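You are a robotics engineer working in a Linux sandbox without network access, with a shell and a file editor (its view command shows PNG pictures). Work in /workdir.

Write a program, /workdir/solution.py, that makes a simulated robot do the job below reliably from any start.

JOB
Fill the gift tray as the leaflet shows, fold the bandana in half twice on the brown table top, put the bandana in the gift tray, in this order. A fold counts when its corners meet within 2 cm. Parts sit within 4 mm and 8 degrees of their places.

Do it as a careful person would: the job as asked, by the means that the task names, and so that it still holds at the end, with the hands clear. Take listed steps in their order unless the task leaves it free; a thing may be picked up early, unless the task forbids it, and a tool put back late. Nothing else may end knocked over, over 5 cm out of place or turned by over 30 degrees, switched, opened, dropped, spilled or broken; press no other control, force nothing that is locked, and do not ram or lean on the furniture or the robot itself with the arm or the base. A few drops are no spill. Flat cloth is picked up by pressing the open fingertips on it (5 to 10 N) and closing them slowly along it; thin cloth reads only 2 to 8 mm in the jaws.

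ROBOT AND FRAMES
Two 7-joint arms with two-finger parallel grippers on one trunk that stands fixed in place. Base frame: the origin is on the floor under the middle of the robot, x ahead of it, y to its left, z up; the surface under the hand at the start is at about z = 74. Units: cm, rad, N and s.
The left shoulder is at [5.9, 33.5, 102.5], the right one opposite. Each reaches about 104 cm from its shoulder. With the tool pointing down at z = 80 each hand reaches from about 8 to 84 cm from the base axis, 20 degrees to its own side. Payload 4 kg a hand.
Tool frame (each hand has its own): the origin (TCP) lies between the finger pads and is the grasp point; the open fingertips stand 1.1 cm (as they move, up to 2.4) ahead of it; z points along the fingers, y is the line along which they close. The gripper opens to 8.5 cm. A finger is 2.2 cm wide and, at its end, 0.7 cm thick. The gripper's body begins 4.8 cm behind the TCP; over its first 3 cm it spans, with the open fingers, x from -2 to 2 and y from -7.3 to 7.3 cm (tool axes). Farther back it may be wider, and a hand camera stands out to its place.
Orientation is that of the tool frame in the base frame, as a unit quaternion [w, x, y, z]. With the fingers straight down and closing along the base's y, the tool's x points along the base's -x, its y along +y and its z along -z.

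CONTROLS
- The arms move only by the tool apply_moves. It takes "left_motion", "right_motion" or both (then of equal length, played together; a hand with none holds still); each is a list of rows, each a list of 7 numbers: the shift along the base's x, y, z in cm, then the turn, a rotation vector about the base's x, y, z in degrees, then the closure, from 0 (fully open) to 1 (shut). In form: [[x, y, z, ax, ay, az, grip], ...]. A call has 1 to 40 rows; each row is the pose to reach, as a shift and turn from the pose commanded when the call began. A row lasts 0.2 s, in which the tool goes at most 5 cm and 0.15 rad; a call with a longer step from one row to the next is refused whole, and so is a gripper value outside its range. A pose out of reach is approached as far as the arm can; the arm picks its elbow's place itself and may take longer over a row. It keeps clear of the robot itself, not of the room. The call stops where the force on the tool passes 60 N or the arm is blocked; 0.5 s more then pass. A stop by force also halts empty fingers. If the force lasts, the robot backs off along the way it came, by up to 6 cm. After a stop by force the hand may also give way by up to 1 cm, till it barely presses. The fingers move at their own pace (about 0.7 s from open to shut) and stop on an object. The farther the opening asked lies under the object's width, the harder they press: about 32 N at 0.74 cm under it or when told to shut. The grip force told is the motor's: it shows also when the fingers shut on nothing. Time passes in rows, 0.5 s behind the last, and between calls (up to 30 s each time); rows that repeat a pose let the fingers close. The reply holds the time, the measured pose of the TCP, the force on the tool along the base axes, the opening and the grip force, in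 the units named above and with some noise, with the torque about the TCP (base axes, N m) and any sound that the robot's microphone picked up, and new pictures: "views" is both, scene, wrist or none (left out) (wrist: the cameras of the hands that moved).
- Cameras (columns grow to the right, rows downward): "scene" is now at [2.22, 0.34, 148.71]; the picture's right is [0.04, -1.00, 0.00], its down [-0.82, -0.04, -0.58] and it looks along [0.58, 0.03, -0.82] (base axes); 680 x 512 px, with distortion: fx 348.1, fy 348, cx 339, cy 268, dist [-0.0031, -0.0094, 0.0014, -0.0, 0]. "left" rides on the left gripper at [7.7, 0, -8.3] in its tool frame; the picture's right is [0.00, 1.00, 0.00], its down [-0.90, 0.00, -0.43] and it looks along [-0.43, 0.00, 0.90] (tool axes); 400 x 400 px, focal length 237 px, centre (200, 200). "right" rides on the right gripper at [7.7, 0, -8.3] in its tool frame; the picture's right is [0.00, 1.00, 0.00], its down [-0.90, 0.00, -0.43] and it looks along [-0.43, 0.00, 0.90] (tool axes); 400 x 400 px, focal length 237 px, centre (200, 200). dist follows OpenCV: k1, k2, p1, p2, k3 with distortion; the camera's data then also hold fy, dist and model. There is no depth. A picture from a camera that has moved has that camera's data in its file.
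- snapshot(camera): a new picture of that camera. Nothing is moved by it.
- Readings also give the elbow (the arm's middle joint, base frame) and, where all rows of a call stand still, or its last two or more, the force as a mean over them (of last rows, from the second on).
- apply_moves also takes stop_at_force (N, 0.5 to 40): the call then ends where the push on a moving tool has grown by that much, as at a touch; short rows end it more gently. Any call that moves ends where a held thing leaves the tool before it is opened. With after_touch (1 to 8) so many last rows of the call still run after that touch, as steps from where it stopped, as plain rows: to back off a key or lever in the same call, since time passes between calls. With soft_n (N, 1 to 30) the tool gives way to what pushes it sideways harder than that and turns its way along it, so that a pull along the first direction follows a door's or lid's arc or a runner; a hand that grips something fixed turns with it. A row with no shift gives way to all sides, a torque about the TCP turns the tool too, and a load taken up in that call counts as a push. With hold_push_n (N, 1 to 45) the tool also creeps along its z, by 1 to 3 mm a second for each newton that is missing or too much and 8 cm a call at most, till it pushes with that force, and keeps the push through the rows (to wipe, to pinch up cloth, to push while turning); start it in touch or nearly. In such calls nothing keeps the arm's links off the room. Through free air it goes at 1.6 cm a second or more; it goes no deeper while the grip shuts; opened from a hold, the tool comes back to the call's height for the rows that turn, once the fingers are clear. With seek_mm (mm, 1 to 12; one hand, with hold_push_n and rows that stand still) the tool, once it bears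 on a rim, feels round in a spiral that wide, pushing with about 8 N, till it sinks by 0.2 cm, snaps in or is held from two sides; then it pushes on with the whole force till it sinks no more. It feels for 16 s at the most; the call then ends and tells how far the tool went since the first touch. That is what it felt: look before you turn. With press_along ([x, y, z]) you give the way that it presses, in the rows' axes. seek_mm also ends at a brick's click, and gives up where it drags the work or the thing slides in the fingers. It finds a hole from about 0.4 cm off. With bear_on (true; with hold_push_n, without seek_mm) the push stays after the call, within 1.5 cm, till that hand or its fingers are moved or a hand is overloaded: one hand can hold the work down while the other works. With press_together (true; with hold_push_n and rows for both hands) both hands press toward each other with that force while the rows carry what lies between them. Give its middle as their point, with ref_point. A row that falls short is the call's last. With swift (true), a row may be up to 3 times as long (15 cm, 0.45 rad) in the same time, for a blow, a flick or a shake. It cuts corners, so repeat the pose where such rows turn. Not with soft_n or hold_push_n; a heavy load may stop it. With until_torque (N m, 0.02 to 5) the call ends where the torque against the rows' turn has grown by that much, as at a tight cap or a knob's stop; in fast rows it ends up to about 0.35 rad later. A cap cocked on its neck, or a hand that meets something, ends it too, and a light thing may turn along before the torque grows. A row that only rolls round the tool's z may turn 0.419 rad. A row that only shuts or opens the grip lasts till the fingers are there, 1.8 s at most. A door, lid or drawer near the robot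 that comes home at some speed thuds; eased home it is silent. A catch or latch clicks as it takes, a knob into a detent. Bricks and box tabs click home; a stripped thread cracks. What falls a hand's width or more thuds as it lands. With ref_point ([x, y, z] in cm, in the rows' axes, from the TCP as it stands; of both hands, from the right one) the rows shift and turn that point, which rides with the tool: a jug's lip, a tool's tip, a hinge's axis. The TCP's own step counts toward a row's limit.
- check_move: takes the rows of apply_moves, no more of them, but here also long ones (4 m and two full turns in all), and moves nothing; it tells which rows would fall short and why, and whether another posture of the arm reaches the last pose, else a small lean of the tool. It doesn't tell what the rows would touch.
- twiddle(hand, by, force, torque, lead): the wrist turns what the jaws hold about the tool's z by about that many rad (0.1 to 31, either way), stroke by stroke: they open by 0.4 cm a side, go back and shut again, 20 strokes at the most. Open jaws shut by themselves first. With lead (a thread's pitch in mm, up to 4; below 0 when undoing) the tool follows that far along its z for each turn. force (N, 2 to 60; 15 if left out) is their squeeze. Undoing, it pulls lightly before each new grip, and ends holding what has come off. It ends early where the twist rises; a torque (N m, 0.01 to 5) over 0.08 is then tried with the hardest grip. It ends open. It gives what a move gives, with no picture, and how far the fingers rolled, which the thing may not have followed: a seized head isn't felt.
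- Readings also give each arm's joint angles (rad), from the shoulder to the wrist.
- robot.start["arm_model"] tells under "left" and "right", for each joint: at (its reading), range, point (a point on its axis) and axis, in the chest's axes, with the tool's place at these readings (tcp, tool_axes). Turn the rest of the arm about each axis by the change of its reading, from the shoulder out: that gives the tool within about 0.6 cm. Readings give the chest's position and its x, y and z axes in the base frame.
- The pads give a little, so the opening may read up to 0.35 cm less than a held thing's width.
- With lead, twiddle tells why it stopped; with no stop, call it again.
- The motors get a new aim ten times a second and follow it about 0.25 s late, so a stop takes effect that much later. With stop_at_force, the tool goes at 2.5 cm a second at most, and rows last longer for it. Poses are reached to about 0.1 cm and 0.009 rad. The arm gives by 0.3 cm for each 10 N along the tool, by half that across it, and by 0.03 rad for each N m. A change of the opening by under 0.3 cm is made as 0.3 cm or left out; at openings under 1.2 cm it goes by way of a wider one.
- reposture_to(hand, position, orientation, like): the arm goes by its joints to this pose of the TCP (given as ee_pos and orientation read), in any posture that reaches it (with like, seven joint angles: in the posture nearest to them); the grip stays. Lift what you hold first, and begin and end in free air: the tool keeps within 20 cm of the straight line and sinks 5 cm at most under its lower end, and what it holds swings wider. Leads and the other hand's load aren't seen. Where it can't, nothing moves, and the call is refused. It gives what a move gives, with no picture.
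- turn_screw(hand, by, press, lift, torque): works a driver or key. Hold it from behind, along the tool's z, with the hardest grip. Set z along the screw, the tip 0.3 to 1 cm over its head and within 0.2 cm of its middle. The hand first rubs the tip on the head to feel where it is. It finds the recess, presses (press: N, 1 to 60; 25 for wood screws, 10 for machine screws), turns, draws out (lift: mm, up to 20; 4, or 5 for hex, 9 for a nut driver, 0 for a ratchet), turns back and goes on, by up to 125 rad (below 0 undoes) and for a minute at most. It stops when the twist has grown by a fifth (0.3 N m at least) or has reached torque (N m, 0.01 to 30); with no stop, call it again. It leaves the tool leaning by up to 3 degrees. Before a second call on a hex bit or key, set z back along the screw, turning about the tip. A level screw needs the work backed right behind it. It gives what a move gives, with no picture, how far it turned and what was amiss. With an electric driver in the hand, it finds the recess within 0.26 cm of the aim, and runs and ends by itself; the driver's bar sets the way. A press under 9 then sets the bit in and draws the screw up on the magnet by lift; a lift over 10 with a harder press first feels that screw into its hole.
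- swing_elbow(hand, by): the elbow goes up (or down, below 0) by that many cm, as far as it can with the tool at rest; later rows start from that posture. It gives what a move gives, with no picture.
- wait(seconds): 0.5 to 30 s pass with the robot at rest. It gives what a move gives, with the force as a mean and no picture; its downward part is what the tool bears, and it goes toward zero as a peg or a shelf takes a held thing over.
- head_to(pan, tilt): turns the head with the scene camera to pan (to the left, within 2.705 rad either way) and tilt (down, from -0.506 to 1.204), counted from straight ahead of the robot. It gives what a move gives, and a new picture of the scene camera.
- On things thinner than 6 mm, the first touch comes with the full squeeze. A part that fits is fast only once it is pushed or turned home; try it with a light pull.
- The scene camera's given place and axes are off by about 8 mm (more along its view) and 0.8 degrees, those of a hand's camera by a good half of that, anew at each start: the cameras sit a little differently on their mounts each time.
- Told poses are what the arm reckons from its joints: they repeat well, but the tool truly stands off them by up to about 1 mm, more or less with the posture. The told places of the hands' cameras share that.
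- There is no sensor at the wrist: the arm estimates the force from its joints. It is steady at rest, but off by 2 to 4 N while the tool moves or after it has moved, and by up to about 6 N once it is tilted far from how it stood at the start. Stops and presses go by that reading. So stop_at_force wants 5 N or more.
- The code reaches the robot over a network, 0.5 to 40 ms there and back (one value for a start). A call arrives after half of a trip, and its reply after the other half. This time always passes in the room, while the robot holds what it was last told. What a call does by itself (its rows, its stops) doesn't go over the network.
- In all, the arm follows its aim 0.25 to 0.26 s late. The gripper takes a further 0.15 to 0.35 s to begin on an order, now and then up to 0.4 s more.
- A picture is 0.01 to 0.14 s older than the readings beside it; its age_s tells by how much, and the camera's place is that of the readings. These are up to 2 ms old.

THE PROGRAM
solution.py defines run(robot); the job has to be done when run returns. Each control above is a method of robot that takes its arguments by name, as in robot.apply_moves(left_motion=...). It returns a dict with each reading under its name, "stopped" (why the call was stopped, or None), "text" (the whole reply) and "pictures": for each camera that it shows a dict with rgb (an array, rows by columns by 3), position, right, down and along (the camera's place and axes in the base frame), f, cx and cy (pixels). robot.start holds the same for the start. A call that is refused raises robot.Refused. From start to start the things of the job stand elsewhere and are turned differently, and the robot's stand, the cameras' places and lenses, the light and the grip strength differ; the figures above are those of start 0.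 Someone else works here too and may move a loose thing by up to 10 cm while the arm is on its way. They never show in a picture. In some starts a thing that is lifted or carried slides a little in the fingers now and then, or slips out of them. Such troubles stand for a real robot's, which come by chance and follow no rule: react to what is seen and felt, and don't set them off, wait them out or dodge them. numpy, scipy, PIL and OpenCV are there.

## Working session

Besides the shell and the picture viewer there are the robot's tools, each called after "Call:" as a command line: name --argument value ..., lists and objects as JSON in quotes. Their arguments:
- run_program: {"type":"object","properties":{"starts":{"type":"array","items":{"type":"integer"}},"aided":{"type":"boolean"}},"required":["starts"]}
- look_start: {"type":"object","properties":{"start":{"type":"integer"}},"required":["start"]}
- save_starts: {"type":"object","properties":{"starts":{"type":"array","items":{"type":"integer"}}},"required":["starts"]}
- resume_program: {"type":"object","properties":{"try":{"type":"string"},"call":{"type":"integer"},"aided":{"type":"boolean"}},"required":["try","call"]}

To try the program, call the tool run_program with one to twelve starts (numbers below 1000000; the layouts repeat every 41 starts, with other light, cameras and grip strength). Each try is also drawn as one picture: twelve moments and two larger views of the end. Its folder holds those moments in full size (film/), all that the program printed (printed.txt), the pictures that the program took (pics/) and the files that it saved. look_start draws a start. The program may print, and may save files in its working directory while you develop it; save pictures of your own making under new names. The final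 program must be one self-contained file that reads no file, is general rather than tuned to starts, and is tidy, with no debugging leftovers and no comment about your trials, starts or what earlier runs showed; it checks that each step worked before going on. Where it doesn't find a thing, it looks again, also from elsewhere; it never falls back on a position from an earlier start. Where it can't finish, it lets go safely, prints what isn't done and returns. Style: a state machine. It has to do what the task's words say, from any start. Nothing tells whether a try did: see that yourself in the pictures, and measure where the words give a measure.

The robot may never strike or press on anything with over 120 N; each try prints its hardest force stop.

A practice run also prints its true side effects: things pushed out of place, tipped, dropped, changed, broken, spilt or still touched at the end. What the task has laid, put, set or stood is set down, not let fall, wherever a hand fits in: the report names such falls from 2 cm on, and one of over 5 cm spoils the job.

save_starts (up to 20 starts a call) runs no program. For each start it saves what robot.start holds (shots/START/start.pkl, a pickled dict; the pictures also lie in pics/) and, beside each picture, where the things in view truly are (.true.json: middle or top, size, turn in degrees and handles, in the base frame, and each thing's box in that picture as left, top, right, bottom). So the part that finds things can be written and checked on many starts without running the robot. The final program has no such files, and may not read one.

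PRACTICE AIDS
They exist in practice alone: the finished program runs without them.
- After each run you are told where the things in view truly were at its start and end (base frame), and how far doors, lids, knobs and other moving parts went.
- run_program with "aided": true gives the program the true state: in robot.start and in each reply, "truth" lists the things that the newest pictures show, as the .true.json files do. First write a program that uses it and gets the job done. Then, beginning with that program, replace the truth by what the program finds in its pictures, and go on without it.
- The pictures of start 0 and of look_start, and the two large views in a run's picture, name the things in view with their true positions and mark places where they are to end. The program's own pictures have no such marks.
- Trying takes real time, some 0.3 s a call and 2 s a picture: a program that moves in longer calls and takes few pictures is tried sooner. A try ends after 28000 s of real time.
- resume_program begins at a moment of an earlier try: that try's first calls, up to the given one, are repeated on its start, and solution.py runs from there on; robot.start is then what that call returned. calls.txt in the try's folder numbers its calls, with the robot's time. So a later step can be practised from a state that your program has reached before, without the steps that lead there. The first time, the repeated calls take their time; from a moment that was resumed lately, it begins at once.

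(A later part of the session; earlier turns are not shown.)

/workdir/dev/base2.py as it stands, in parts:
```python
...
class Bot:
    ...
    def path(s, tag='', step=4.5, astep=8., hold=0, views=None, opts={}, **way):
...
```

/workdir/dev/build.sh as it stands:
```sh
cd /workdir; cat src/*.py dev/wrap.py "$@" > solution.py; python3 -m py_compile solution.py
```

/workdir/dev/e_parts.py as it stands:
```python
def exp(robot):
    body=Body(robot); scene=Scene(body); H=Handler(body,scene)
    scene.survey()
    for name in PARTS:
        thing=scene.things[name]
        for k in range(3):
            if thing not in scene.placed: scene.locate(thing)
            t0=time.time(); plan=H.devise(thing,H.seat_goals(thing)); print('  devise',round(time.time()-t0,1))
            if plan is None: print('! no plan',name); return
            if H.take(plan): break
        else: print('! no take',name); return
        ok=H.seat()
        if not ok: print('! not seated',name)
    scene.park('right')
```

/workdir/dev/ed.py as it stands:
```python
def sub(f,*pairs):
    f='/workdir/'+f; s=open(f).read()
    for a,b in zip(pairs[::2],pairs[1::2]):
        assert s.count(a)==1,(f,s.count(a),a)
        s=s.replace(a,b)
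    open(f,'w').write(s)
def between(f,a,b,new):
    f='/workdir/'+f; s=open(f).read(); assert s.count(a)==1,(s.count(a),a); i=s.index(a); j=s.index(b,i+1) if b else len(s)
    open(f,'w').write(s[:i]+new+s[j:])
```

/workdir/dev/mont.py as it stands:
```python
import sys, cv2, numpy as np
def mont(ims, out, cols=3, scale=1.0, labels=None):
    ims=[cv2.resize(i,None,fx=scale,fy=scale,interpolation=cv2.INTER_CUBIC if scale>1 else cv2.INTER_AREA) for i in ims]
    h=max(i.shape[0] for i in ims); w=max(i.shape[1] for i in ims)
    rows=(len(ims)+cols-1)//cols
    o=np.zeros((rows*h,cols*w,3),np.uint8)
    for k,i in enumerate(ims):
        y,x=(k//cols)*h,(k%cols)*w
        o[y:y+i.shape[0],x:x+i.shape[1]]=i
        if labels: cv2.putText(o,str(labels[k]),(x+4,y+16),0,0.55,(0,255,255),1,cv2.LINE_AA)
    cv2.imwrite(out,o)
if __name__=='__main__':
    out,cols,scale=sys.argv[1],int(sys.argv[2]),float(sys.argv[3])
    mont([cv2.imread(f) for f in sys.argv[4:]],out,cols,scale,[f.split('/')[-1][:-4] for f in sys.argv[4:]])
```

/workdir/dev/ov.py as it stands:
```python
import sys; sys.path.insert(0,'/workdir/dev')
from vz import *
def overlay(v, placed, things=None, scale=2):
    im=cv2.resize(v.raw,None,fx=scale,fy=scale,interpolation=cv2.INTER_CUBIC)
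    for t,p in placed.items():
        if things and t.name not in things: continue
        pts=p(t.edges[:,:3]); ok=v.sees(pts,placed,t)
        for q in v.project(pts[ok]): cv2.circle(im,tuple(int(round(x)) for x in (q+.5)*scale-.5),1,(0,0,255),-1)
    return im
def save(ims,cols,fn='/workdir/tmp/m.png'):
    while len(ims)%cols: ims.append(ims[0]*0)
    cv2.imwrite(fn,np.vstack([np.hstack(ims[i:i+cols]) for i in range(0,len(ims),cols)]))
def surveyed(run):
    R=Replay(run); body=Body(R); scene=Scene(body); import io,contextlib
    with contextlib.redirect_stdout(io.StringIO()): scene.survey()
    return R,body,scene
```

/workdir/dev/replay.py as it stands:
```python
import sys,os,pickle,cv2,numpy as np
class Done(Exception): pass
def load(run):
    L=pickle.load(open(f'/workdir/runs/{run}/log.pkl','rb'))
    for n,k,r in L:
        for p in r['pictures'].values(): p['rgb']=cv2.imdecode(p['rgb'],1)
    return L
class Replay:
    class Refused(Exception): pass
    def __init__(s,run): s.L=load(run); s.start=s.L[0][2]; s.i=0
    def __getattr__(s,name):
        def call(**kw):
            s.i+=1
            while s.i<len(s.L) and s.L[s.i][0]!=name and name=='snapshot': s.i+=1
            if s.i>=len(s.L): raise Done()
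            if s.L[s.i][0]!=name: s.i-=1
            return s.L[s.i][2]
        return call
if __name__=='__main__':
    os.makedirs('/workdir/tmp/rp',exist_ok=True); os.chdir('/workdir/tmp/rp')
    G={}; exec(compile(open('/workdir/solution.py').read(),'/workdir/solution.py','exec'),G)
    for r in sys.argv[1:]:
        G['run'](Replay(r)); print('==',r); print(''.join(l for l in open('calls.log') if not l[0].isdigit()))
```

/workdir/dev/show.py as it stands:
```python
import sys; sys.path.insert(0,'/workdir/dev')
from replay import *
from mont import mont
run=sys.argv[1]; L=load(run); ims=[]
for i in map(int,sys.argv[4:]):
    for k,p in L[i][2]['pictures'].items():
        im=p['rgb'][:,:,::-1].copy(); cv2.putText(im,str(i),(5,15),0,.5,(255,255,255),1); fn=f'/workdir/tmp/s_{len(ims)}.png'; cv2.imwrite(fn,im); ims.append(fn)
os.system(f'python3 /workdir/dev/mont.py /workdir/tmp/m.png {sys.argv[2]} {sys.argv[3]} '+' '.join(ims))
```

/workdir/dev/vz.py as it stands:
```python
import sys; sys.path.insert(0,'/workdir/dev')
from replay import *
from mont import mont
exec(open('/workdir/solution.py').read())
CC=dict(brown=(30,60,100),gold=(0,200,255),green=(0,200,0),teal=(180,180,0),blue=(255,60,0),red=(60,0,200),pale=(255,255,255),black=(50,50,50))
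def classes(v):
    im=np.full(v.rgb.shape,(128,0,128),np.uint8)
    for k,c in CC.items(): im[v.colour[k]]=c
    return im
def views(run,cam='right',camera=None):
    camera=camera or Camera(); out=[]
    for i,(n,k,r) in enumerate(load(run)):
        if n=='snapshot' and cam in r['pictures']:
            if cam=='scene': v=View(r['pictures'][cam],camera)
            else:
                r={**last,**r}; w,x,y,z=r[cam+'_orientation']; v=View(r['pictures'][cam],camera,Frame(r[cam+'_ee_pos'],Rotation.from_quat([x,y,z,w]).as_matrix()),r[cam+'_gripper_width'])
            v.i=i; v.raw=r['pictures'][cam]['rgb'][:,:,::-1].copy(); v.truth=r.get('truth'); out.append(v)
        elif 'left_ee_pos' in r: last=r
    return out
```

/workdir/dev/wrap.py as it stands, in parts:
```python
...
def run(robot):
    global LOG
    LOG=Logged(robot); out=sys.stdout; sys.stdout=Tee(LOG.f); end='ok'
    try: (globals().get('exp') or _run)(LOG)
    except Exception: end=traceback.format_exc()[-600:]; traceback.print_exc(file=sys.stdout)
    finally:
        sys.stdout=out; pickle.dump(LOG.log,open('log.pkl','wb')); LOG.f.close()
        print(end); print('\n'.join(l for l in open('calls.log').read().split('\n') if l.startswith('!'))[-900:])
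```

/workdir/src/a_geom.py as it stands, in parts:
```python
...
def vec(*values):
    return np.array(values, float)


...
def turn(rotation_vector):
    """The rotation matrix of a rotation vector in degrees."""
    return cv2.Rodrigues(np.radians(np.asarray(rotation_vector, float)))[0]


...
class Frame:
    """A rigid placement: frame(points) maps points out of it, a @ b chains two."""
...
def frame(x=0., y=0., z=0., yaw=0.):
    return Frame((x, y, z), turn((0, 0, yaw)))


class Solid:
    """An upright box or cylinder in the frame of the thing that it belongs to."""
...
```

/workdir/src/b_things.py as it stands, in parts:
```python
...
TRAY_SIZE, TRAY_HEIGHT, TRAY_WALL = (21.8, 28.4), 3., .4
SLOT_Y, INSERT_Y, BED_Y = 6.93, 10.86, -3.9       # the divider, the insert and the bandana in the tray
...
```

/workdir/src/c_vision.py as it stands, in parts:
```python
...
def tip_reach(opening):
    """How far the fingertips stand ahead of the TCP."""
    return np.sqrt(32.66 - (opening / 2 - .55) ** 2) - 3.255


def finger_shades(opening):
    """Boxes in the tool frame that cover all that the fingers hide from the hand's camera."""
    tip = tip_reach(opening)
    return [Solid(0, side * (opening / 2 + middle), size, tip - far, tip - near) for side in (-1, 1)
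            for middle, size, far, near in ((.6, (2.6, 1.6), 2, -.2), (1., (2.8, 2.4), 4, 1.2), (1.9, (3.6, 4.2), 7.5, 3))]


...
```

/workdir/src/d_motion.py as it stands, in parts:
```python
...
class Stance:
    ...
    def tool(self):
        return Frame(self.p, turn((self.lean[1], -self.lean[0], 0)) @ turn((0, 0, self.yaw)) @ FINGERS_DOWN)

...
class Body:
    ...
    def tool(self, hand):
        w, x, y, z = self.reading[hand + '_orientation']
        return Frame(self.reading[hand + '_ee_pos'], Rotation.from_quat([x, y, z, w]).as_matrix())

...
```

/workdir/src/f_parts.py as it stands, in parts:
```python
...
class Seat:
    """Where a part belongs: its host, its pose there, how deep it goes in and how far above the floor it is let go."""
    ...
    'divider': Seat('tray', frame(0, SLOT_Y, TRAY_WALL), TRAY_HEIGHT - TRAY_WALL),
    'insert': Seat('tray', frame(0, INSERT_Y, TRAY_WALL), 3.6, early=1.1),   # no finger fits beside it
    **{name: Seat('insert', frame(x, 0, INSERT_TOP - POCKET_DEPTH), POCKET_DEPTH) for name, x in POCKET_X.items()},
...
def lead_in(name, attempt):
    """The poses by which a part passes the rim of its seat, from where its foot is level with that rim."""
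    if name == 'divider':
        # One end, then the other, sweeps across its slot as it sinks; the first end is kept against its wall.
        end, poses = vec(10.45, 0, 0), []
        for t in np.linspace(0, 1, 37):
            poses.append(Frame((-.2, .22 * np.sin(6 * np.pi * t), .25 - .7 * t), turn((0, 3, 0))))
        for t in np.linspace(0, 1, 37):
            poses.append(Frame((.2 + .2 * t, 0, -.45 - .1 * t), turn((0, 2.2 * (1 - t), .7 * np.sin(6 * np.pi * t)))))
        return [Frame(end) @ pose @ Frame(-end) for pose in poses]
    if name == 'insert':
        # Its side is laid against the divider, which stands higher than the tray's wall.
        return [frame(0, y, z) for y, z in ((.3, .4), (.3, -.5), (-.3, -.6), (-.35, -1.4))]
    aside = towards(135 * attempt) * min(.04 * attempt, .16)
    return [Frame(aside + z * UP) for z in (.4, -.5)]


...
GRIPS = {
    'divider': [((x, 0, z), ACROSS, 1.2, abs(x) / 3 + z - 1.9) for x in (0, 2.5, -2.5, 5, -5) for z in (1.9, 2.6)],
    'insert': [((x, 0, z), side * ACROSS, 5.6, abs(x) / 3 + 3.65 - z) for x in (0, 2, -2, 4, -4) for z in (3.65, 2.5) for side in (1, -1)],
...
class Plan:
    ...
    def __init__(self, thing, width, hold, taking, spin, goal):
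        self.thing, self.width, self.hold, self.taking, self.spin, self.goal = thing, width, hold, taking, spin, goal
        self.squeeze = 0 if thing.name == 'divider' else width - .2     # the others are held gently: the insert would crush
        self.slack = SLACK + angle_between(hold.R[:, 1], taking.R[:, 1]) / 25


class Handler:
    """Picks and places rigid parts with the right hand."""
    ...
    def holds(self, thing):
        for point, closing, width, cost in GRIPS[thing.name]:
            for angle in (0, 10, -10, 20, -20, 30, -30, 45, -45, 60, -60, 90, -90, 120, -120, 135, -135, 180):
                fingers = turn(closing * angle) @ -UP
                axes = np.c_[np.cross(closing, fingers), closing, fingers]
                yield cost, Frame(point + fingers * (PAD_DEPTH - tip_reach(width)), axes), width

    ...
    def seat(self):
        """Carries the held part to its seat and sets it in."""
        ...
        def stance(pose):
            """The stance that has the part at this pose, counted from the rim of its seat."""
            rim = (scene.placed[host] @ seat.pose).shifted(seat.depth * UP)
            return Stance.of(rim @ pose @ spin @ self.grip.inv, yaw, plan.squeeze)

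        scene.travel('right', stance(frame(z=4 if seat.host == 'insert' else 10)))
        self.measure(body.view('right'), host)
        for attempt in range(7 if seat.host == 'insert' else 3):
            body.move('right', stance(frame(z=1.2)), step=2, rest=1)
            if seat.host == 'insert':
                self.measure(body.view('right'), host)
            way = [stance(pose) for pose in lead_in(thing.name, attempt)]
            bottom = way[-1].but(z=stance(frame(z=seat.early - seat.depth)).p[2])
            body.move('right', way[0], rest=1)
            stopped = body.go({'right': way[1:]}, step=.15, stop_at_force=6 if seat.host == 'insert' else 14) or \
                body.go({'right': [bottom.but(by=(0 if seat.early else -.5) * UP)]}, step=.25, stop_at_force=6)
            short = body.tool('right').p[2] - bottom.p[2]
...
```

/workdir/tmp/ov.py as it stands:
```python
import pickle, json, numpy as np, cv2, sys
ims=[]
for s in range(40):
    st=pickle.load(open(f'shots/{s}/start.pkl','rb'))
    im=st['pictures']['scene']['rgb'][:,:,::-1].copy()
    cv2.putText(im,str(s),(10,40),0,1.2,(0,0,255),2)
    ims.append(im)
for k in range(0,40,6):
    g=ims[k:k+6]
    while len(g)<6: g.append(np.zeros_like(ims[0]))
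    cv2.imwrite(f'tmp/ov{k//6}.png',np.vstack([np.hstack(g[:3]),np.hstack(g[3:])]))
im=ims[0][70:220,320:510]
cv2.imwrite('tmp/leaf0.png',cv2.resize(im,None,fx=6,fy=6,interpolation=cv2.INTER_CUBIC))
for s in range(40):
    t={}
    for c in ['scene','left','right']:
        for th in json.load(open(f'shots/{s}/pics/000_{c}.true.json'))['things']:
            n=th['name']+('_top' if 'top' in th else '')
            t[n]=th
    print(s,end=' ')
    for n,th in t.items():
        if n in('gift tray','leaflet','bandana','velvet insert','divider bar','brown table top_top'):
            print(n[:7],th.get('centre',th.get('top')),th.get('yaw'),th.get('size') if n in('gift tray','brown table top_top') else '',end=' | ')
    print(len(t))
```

Call:
run_program --starts '[2,3,4,5]' --aided true

```text
start 2: the program ran to its end; ended at 135 s after 83 calls; force stops 0; side effects: gift scent yellow is still touched; picture: runs/015_start2/film.png
truly, at the start (base frame, cm): gift tray middle [57.9, -38.6, 75.5], turned 36.0 degrees; divider bar middle [71.0, -6.2, 75.8], turned -79.0 degrees; velvet insert middle [60.9, -7.8, 77.3], turned 102.0 degrees; yellow miniature middle [45.5, -16.4, 76.5], turned -23.0 degrees; green miniature middle [59.6, 6.5, 76.5], turned -171.0 degrees; blue miniature middle [46.6, -8.0, 76.5], turned 9.0 degrees; pink miniature middle [78.3, -12.4, 76.5], turned -88.0 degrees; hand cream pot middle [45.3, -1.7, 75.6], turned 156.0 degrees; gold scarf ring middle [52.1, 4.0, 74.7], turned -161.0 degrees; silver scarf ring middle [52.9, -16.5, 74.7], turned 4.0 degrees; bandana middle [62.0, 34.2, 74.2], its own corners [[40.9, 42.9, 74.2], [52.7, 13.5, 74.1], [83.3, 24.7, 74.3], [71.4, 55.6, 74.1]], 94% lying open; brown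 table top top [75.5, 2.0, 74.0], turned -90.0 degrees; gift tray top [60.2, -41.6, 74.4], turned 36.0 degrees
truly, at the end (base frame, cm): gift tray middle [58.2, -38.3, 75.5], turned 36.0 degrees; divider bar middle [54.2, -32.9, 76.2], turned -144.0 degrees; velvet insert middle [51.9, -29.8, 78.9], turned 36.0 degrees; yellow miniature middle [45.3, -34.6, 81.1], turned 36.0 degrees; green miniature middle [59.6, 6.5, 76.5], turned -171.0 degrees; blue miniature middle [46.6, -8.0, 76.5], turned 9.0 degrees; pink miniature middle [78.3, -12.4, 76.5], turned -88.0 degrees; hand cream pot middle [45.3, -1.7, 75.6], turned 156.0 degrees; gold scarf ring middle [52.1, 4.0, 74.7], turned -161.0 degrees; silver scarf ring middle [52.9, -16.5, 74.7], turned 4.0 degrees; bandana middle [62.0, 34.2, 74.2], its own corners [[40.9, 42.9, 74.2], [52.7, 13.5, 74.1], [83.3, 24.7, 74.3], [71.4, 55.6, 74.1]], 94% lying open; brown table top top [75.5, 2.0, 74.0], turned -90.0 degrees
Traceback (most recent call last):
  File "solution.py", line 1221, in run
    try: (globals().get('exp') or _run)(LOG)
         ~~~~~~~~~~~~~~~~~~~~~~~~~~~~~~^^^^^
  File "solution.py", line 1237, in exp
    ok=H.seat()
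  File "solution.py", line 1175, in seat
    raise Trouble(f'the {thing.name} does not go in')
<run_path>.Trouble: the yellow does not go in

! not seated insert
! rim yellow 0 2.12
! rim yellow 1 2.08
! rim yellow 2 2.11
! rim yellow 3 2.08
! rim yellow 4 2.09
! rim yellow 5 2.08
! rim yellow 6 2.03

start 3: the program ran to its end; ended at 117 s after 39 calls; force stops 0; side effects: gift divider is still touched; picture: runs/015_start3/film.png
truly, at the start (base frame, cm): gift tray middle [53.8, -55.0, 75.5], turned 113.0 degrees; divider bar middle [66.0, -17.8, 75.8], turned -89.0 degrees; velvet insert middle [73.2, -14.7, 77.3], turned 86.0 degrees; yellow miniature middle [43.3, -34.6, 76.5], turned -137.0 degrees; green miniature middle [50.1, -20.1, 76.5], turned -103.0 degrees; blue miniature middle [50.8, -27.3, 76.5], turned -113.0 degrees; pink miniature middle [54.1, -16.8, 76.5], turned 137.0 degrees; hand cream pot middle [56.7, -23.3, 75.6], turned 67.0 degrees; gold scarf ring middle [56.0, -31.5, 74.7], turned -102.0 degrees; silver scarf ring middle [60.9, -17.7, 74.7], turned 17.0 degrees; bandana middle [53.4, 17.0, 74.2], its own corners [[33.7, 28.6, 74.2], [41.2, -2.3, 74.1], [73.1, 4.5, 74.3], [65.8, 36.7, 74.1]], 94% lying open; brown table top top [70.5, -13.0, 74.0], turned -90.0 degrees; gift tray top [57.3, -53.5, 74.4], turned 113.0 degrees
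truly, at the end (base frame, cm): gift tray middle [53.7, -55.0, 75.5], turned 113.0 degrees; divider bar middle [47.5, -57.7, 77.6], turned -68.0 degrees; velvet insert middle [73.2, -14.7, 77.3], turned 86.0 degrees; yellow miniature middle [43.3, -34.6, 76.5], turned -137.0 degrees; green miniature middle [50.1, -20.1, 76.5], turned -103.0 degrees; blue miniature middle [50.8, -27.3, 76.5], turned -113.0 degrees; pink miniature middle [54.1, -16.8, 76.5], turned 137.0 degrees; hand cream pot middle [56.7, -23.3, 75.6], turned 67.0 degrees; gold scarf ring middle [56.0, -31.5, 74.7], turned -102.0 degrees; silver scarf ring middle [60.9, -17.7, 74.7], turned 17.0 degrees; bandana middle [53.4, 17.0, 74.2], its own corners [[33.7, 28.6, 74.2], [41.2, -2.3, 74.1], [73.1, 4.5, 74.3], [65.8, 36.7, 74.1]], 94% lying open; brown table top top [70.5, -13.0, 74.0], turned -90.0 degrees; gift tray top [57.3, -53.5, 74.4], turned 113.0 degrees
Traceback (most recent call last):
  File "solution.py", line 1221, in run
    try: (globals().get('exp') or _run)(LOG)
         ~~~~~~~~~~~~~~~~~~~~~~~~~~~~~~^^^^^
  File "solution.py", line 1237, in exp
    ok=H.seat()
  File "solution.py", line 1175, in seat
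    raise Trouble(f'the {thing.name} does not go in')
<run_path>.Trouble: the divider does not go in

! rim divider 0 1.33
! rim divider 1 1.33
! rim divider 2 1.46

start 4: the program ran to its end; ended at 143 s after 86 calls; force stops 0; side effects: gift scent yellow is still touched; picture: runs/015_start4/film.png
truly, at the start (base frame, cm): gift tray middle [54.1, -40.3, 75.5], turned -77.0 degrees; divider bar middle [67.7, -5.9, 75.8], turned -126.0 degrees; velvet insert middle [55.6, -8.3, 77.3], turned -95.0 degrees; yellow miniature middle [46.8, -5.8, 76.5], turned -23.0 degrees; green miniature middle [47.2, 5.7, 76.5], turned 117.0 degrees; blue miniature middle [38.1, -6.5, 76.5], turned -92.0 degrees; pink miniature middle [32.9, -8.4, 76.5], turned 49.0 degrees; hand cream pot middle [31.9, -25.4, 75.6], turned 174.0 degrees; gold scarf ring middle [40.0, -19.1, 74.7], turned -101.0 degrees; silver scarf ring middle [40.2, -11.8, 74.7], turned -144.0 degrees; bandana middle [53.0, 27.7, 74.2], its own corners [[35.7, 42.7, 74.2], [37.5, 10.9, 74.1], [70.1, 11.9, 74.3], [68.7, 44.9, 74.1]], 94% lying open; brown table top top [65.5, -3.0, 74.0], turned -90.0 degrees; gift tray top [50.4, -41.1, 74.4], turned -77.0 degrees
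truly, at the end (base frame, cm): gift tray middle [54.3, -40.7, 75.5], turned -77.0 degrees; divider bar middle [60.9, -39.2, 76.2], turned 103.0 degrees; velvet insert middle [64.4, -38.3, 78.9], turned -76.0 degrees; yellow miniature middle [62.9, -30.3, 81.0], turned -77.0 degrees; green miniature middle [47.2, 5.7, 76.5], turned 117.0 degrees; blue miniature middle [38.1, -6.5, 76.5], turned -92.0 degrees; pink miniature middle [32.9, -8.4, 76.5], turned 49.0 degrees; hand cream pot middle [31.9, -25.4, 75.6], turned 174.0 degrees; gold scarf ring middle [40.0, -19.1, 74.7], turned -101.0 degrees; silver scarf ring middle [40.2, -11.8, 74.7], turned -144.0 degrees; bandana middle [53.0, 27.7, 74.2], its own corners [[35.7, 42.7, 74.2], [37.5, 10.9, 74.1], [70.1, 11.9, 74.3], [68.7, 44.9, 74.1]], 94% lying open; brown table top top [65.5, -3.0, 74.0], turned -90.0 degrees; gift tray top [50.6, -41.6, 74.4], turned -77.0 degrees; leaflet middle [88.6, -17.6, 87.3], turned -97.0 degrees
Traceback (most recent call last):
  File "solution.py", line 1221, in run
    try: (globals().get('exp') or _run)(LOG)
         ~~~~~~~~~~~~~~~~~~~~~~~~~~~~~~^^^^^
  File "solution.py", line 1237, in exp
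    ok=H.seat()
  File "solution.py", line 1175, in seat
    raise Trouble(f'the {thing.name} does not go in')
<run_path>.Trouble: the yellow does not go in

! not seated insert
! rim yellow 0 1.98
! rim yellow 1 0.35
! rim yellow 2 0.35
! rim yellow 3 1.93
! rim yellow 4 1.92
! rim yellow 5 1.97
! rim yellow 6 1.94

start 5: the program ran to its end; ended at 283 s after 180 calls; force stops 0; side effects: none; picture: runs/015_start5/film.png
truly, at the start (base frame, cm): gift tray middle [58.4, -39.1, 75.5], turned -174.0 degrees; divider bar middle [72.2, -6.1, 75.8], turned 94.0 degrees; velvet insert middle [62.7, -9.6, 77.3], turned -110.0 degrees; yellow miniature middle [49.6, -3.8, 76.5], turned -157.0 degrees; green miniature middle [42.8, -9.0, 76.5], turned -34.0 degrees; blue miniature middle [49.3, -8.0, 76.5], turned 122.0 degrees; pink miniature middle [79.5, -13.6, 76.5], turned -80.0 degrees; hand cream pot middle [52.3, 9.6, 75.6], turned -51.0 degrees; gold scarf ring middle [53.2, -18.2, 74.7], turned 36.0 degrees; silver scarf ring middle [42.7, -2.4, 74.7], turned -154.0 degrees; bandana middle [62.9, 31.9, 74.2], its own corners [[47.2, 48.5, 74.2], [45.8, 16.8, 74.1], [78.3, 14.4, 74.3], [80.2, 47.4, 74.1]], 95% lying open; brown table top top [75.5, 2.0, 74.0], turned -90.0 degrees; gift tray top [58.0, -35.3, 74.4], turned -174.0 degrees
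truly, at the end (base frame, cm): gift tray middle [58.3, -39.2, 75.5], turned -174.0 degrees; divider bar middle [58.9, -46.0, 76.2], turned 6.0 degrees; velvet insert middle [59.4, -49.9, 77.7], turned -173.0 degrees; yellow miniature middle [67.5, -48.9, 79.1], turned -175.0 degrees; green miniature middle [64.5, -49.3, 79.1], turned 7.0 degrees; blue miniature middle [61.4, -49.7, 79.1], turned -173.0 degrees; pink miniature middle [58.3, -50.0, 79.1], turned -173.0 degrees; hand cream pot middle [54.7, -50.5, 78.2], turned -58.0 degrees; gold scarf ring middle [51.2, -51.0, 78.9], turned 36.0 degrees; silver scarf ring middle [51.0, -50.9, 80.4], turned -157.0 degrees; bandana middle [62.9, 31.9, 74.2], its own corners [[47.2, 48.5, 74.2], [45.8, 16.8, 74.1], [78.3, 14.4, 74.3], [80.2, 47.4, 74.1]], 95% lying open; brown table top top [75.5, 2.0, 74.0], turned -90.0 degrees; gift tray top [57.9, -35.4, 74.4], turned -174.0 degrees
ok
! not seated insert
! rim yellow 0 0.37
! rim yellow 1 0.35
! rim yellow 2 0.3
! rim yellow 3 0.3
```

```bash
cd /workdir && for s in 2 5; do cut -c1-150 runs/015_start$s/calls.log | sed -n '/plan insert/,/plan yellow/p' | tail -n +9 | grep -v snaps; done;  cut -c1-150 runs/015_start3/calls.log | sed -n '/take/,$p' | head -22; python3 dev/show.py 015_start2 4 1 $(grep snaps runs/015_start2/calls.log | awk '{print $1}' | sed -n '9p;11,13p')
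```

```text
35 apply t79.4 r131  r[1] [60.91 -7.87 82.73] F[-0.4, -0.7, -1.7] w7.19 g0.0 q[-1.   1.3  0.8] 
36 apply t81.7 r133 stop_at_force=7 r[9] [60.92 -8.01 78.82] F[-1.2, -1.2, -0.4] w7.19 g0.2 q[-1.   1.2  0.8] 
37 apply t82.8 r135  r[1] [60.93 -8.   78.85] F[-0.8, -1.0, 0.1] w5.55 g6.1 q[-1.   1.2  0.8] 
  take [-0.   -0.09  0.06] width 5.55 6.1
38 apply t83.8 r137  r[2] [60.94 -8.01 80.32] F[-1.5, -2.1, -2.2] w5.55 g6.1 q[-1.   1.3  0.8] 
39 apply t86.7 r142  r[12] [ 51.58 -29.74  92.8 ] F[-1.3, -1.0, -1.2] w5.55 g5.7 q[-1.   1.2  0. ] 
  held 272 0.89 [-0.01  0.04 -0.01] [-0.05 -0.04  0.05] host 6 0.43 [0.01 0.01 0.  ] [-0.    0.   -0.44]
41 apply t88.5 r146  r[6] [ 51.58 -29.65  83.88] F[0.7, -0.9, -1.4] w5.55 g6.4 q[-0.9  1.  -0.1] 
42 apply t89.5 r148  r[2] [ 51.38 -29.51  83.27] F[-0.6, 0.2, -1.3] w5.55 g5.9 q[-0.9  0.9 -0.1] 
43 apply t93.6 r156 stop_at_force=14 r[18] [ 51.88 -29.93  81.37] F[0.6, -0.3, -2.8] w5.55 g6.1 q[-0.8  0.9 -0.1] 
44 apply t95.4 r160 stop_at_force=6 r[5] [ 51.75 -30.02  80.49] F[-0.9, -2.2, -0.7] w5.55 g6.3 q[-0.8  0.9 -0.1] stopped in row 5 (right hand): the fo
  seat insert [-0.04 -0.03  0.2 ] True [-0.9, -2.2, -0.7] [0.34, -0.1, 0.07]
45 apply t96.5 r161  r[1] [ 51.75 -30.03  80.49] F[-1.3, -2.4, -1.0] w6.76 g0.1 q[-0.8  0.9 -0.1] 
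46 apply t98.3 r163  r[6] [ 51.82 -30.02  87.51] F[-0.7, -1.4, -1.6] w6.76 g0.1 q[-0.9  1.  -0. ] 
  confirm tray 41 0.98 [ 0.16  0.1  -0.  ]
  confirm insert 116 0.37 [-0.1  -0.12  0.  ]
  sits insert [-0. -0.  0.]
! not seated insert
  plan yellow 1.0 [0.  0.  4.4] lean [-0. -0.] [0.   0.01] yaw 154 216
  confirm insert 305 0.98 [-0.  0. -0.]
35 apply t79.8 r122  r[1] [62.71 -9.5  82.8 ] F[-0.5, -0.3, 0.1] w7.28 g0.0 q[-0.9  1.3  0.4] 
36 apply t82.3 r124 stop_at_force=7 r[10] [62.7  -9.45 78.72] F[-0.8, 0.8, -0.5] w7.25 g0.0 q[-0.9  1.2  0.3] 
37 apply t83.5 r126  r[1] [62.7  -9.44 78.75] F[-0.6, 0.8, -0.1] w5.51 g14.9 q[-0.9  1.2  0.3] 
  take [-0.01  0.01 -0.02] width 5.51 14.9
38 apply t84.4 r127  r[2] [62.68 -9.43 80.23] F[-1.3, 0.1, -1.8] w5.57 g4.5 q[-0.9  1.2  0.3] 
39 apply t87.6 r132  r[13] [ 59.29 -49.86  92.64] F[-0.1, 1.2, -2.0] w5.57 g4.9 q[-0.8  1.3  0. ] 
  held 199 0.77 [ 0.02 -0.05  0.  ] [0.16 0.18 0.08] host 10 1.0 [ 0.    0.   -0.01] [-0.   -0.    0.04]
41 apply t89.4 r136  r[6] [ 59.33 -49.74  83.92] F[-1.4, 1.2, -1.0] w5.57 g4.6 q[-0.8  1.1 -0.1] 
42 apply t90.3 r138  r[2] [ 59.32 -50.18  83.07] F[-0.8, 0.7, -1.8] w5.57 g5.5 q[-0.8  1.1 -0.1] 
43 apply t94.2 r144 stop_at_force=14 r[17] [ 59.33 -49.48  81.37] F[-0.6, 0.5, 0.6] w5.57 g5.3 q[-0.7  1.1 -0.1] 
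44 apply t95.7 r148 stop_at_force=6 r[5] [ 59.28 -49.47  80.29] F[0.2, 0.9, 0.6] w5.57 g5.1 q[-0.7  1.  -0.1] 
  seat insert [0.   0.02 0.09] False [0.2, 0.9, 0.6] [-0.33, 0.0, 0.39]
45 apply t96.8 r150  r[1] [ 59.29 -49.49  80.16] F[-0.9, 0.9, -0.3] w6.76 g0.1 q[-0.7  1.  -0.1] 
46 apply t98.5 r152  r[6] [ 59.27 -49.49  87.14] F[-0.8, 0.1, -0.9] w6.76 g0.0 q[-0.8  1.2 -0. ] 
  confirm tray 42 0.98 [-0. -0. -0.]
  confirm insert 159 0.51 [ 0.07 -0.    0.  ]
  sits insert [0. 0. 0.]
! not seated insert
  plan yellow 10.7 [-0.27  0.    4.68] lean [ -0.62 -24.05] [-9.94 -1.02] yaw 204 186
  take [ 0.03 -0.02 -0.05] width 1.2 38.1
22 apply t52.8 r73  r[2] [ 66.14 -17.86  78.96] F[-0.2, 0.5, -0.3] w1.2 g37.5 q[ 0.5  1.1 -1.5] 
23 apply t56.2 r77  r[14] [ 47.51 -57.7   90.42] F[-0.4, 1.9, 0.2] w1.2 g37.8 q[ 0.5  1.  -0.4] 
24 snaps t0.0 r79 camera=right 
  held 37 0.67 [-0.56 -0.01  0.02] [-0.05 -0.13 -0.1 ] host 53 1.0 [ 0.05 -0.01 -0.03] [-0.01  0.01 -0.13]
25 apply t58.1 r81  r[6] [ 47.75 -58.13  81.56] F[-1.3, -1.1, 0.6] w1.2 g37.9 q[ 0.4  0.8 -0.3] 
26 apply t59.0 r83  r[2] [ 47.77 -58.2   81.21] F[-0.1, 1.2, 0.3] w1.2 g37.7 q[ 0.4  0.7 -0.3] 
27 apply t67.6 r94 stop_at_force=14 r[40] [ 47.7  -57.84  80.35] F[-1.9, 1.6, -1.0] w1.2 g37.9 q[ 0.4  0.7 -0.3] 
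28 apply t75.1 r106 stop_at_force=14 r[35] [ 47.75 -57.89  80.13] F[-0.5, -0.1, 5.2] w1.2 g37.8 q[ 0.4  0.8 -0.3] 
29 apply t77.0 r110 stop_at_force=6 r[12] [ 47.67 -57.81  79.11] F[-0.3, 1.2, 3.1] w1.2 g37.9 q[ 0.4  0.7 -0.3] stopped in row 7 (right hand): the for
  seat divider [0.05 0.   1.33] True [-0.3, 1.2, 3.1] [-0.46, -0.25, -0.01]
! rim divider 0 1.33
30 apply t78.2 r111  r[3] [ 47.63 -58.18  81.54] F[-0.1, 0.9, -1.1] w1.2 g37.8 q[ 0.4  0.8 -0.3] 
31 apply t79.1 r113  r[2] [ 47.89 -58.16  81.24] F[-1.1, 1.3, 0.6] w1.2 g37.9 q[ 0.4  0.7 -0.3] 
32 apply t87.7 r123 stop_at_force=14 r[40] [ 47.58 -57.84  80.28] F[-1.1, 1.9, 0.7] w1.2 g38.0 q[ 0.4  0.7 -0.3] 
33 apply t95.5 r132 stop_at_force=14 r[36] [ 47.7  -57.81  79.87] F[-0.8, 0.7, 0.3] w1.2 g37.7 q[ 0.4  0.8 -0.3] 
34 apply t97.3 r135 stop_at_force=6 r[11] [ 47.66 -57.82  79.11] F[-2.7, 2.5, 1.7] w1.2 g38.4 q[ 0.4  0.7 -0.3] stopped in row 6 (right hand): the for
  seat divider [ 0.04 -0.01  1.33] True [-2.7, 2.5, 1.7] [-0.31, -0.41, 0.0]
! rim divider 1 1.33
35 apply t98.4 r137  r[3] [ 47.69 -58.19  81.56] F[-1.2, 0.6, -1.0] w1.2 g38.0 q[ 0.4  0.8 -0.3] 
36 apply t99.4 r138  r[2] [ 47.83 -58.19  81.21] F[-0.9, 1.3, -0.6] w1.2 g37.9 q[ 0.4  0.7 -0.3] 
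37 apply t108.0 r152 stop_at_force=14 r[40] [ 47.67 -57.9   80.35] F[-1.1, -0.5, 0.2] w1.2 g37.6 q[ 0.4  0.7 -0.3] 
```

View /workdir/tmp/m.png

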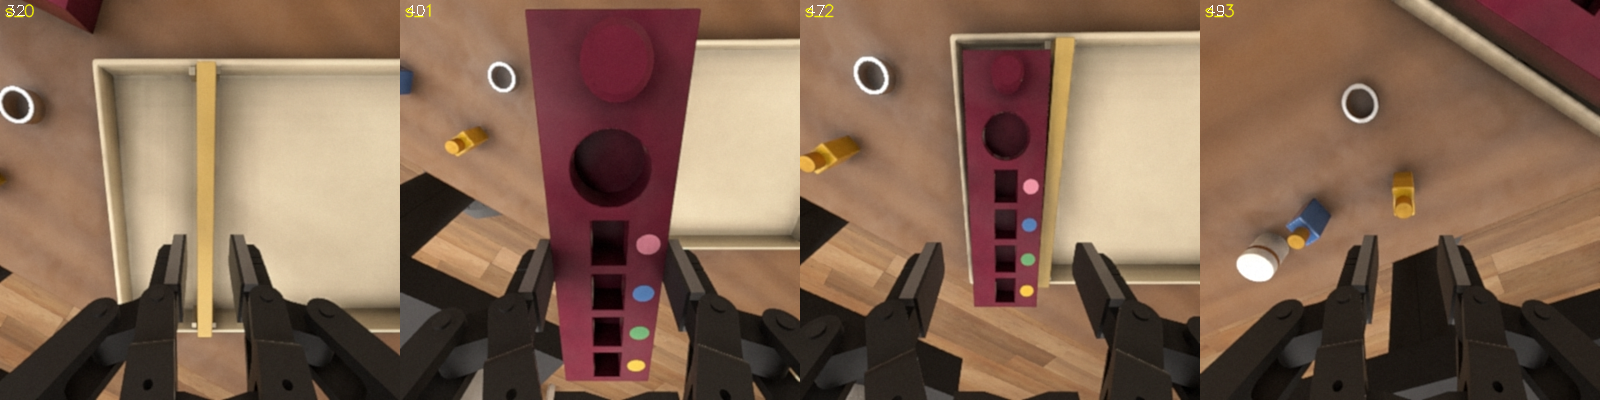

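```bash
cd /workdir && grep -h take runs/015_start5/calls.log | cut -c1-80; cat > tmp/t.py <<'EOF'
import sys; sys.path.insert(0,'/workdir/dev')
from ov import *
ims=[]
for run in ['015_start3','015_start2','015_start4']:
    R,body,scene=surveyed(run)
    V=views(run,camera=body.cameras['right'])
    v=V[6]; t=scene.things['divider']
    hold=[h for c,h,w in Handler(body,scene).holds(t)][0]
    placed={t:v.tool@hold.inv}
    im=overlay(v,placed,scale=3); ims.append(im[500:1200,350:850])
save(ims,3)
EOF
python3 tmp/t.py
```

```text
  take [0.04 0.06 0.05] width 1.19 38.6
  take [-0.01  0.01 -0.02] width 5.51 14.9
  take [-0.03 -0.1  -0.07] width 1.59 16.8
  take [ 0.04 -0.03 -0.01] width 1.59 17.4
  take [-0.06 -0.06 -0.07] width 1.59 17.5
  take [-0.04 -0.04 -0.12] width 1.59 17.4
  take [-0.08 -0.07 -0.06] width 3.19 17.5
  take [ 0.06 -0.03  0.04] width 2.55 18.0
  take [ 0.03 -0.02 -0.05] width 2.52 17.9
```

View /workdir/tmp/m.png

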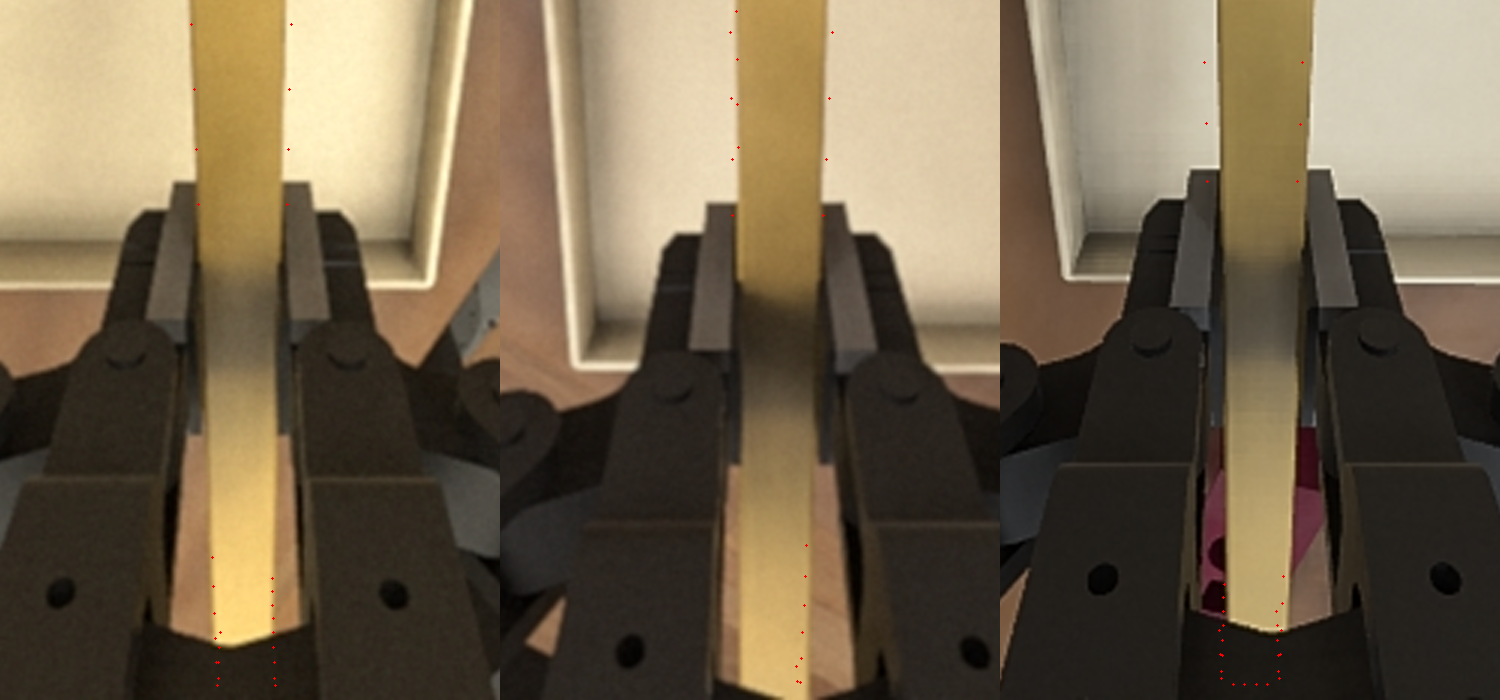

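```bash
cd /workdir && cat > tmp/e.py <<'EOF'
import sys; sys.path.insert(0,'/workdir/dev')
from ed import *
sub('src/c_vision.py','''all that the fingers hide from the hand's camera."""
    tip = tip_reach(opening)
    return [Solid(0, side''','''all that the palm and the fingers hide from the hand's camera."""
    tip, palm = tip_reach(opening), Solid(0, 0, (3.6, 7), -8, -4.9)
    return [palm] + [Solid(0, side''',"            for middle, size, far, near in","                     for middle, size, far, near in")
sub('src/f_parts.py',"abs(x) / 3 + z - 1.9) for x in (0, 2.5, -2.5, 5, -5)","cost + z - 1.9) for x, cost in ((-2.2, 0), (-4.5, 1), (2.5, 2.5), (5, 3.5))",
"""        self.squeeze = 0 if thing.name == 'divider' else width - .2     # the others are held gently: the insert would crush
""","""        self.squeeze = 0 if thing.name == 'divider' else width - .35    # the others are held gently: the insert would crush
""","rim @ pose @ spin @","rim @ spin @ pose @",
"end, poses = vec(10.45, 0, 0), []","end, poses = vec(-10.45, 0, 0), []",
"Frame((-.2, .22 * np.sin(6 * np.pi * t), .25 - .7 * t), turn((0, 3, 0)))","Frame((.2, .22 * np.sin(6 * np.pi * t), .25 - .7 * t), turn((0, -3, 0)))",
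"Frame((.2 + .2 * t, 0, -.45 - .1 * t), turn((0, 2.2 * (1 - t),","Frame((-.2 - .2 * t, 0, -.45 - .1 * t), turn((0, 2.2 * (t - 1),",
"""        # Its side is laid against the divider, which stands higher than the tray's wall.
        return [frame(0, y, z) for y, z in ((.3, .4), (.3, -.5), (-.3, -.6), (-.35, -1.4))]
""","""        # Its outer edge dips in first and is laid against the wall, which leaves the other one clear of the ribs.
        edge = vec(0, 2.8, 0)
        return [Frame(edge + (0, y, z), turn((roll, 0, 0))) @ Frame(-edge)
                for y, z, roll in ((-.15, 1, -6), (-.15, -.3, -6), (.35, -.35, -6), (.45, -.8, 0))]
""","'insert': Seat('tray', frame(0, INSERT_Y, TRAY_WALL), 3.6, early=1.1)","'insert': Seat('tray', frame(0, INSERT_Y, TRAY_WALL), TRAY_HEIGHT - TRAY_WALL, early=1.1)",
"stance(frame(z=1.2))","stance(frame(z=1.2 if seat.host == 'insert' else 2))")
sub('dev/e_parts.py',"if not ok: print('! not seated',name)","if not ok: print('! not seated',name); return")
sub('dev/wrap.py',"end=traceback.format_exc()[-600:]","end=traceback.format_exc().strip().split('\\n')[-1][-200:]")
EOF
python3 tmp/e.py && sh dev/build.sh dev/e_parts.py
```

```text
(no output)
```

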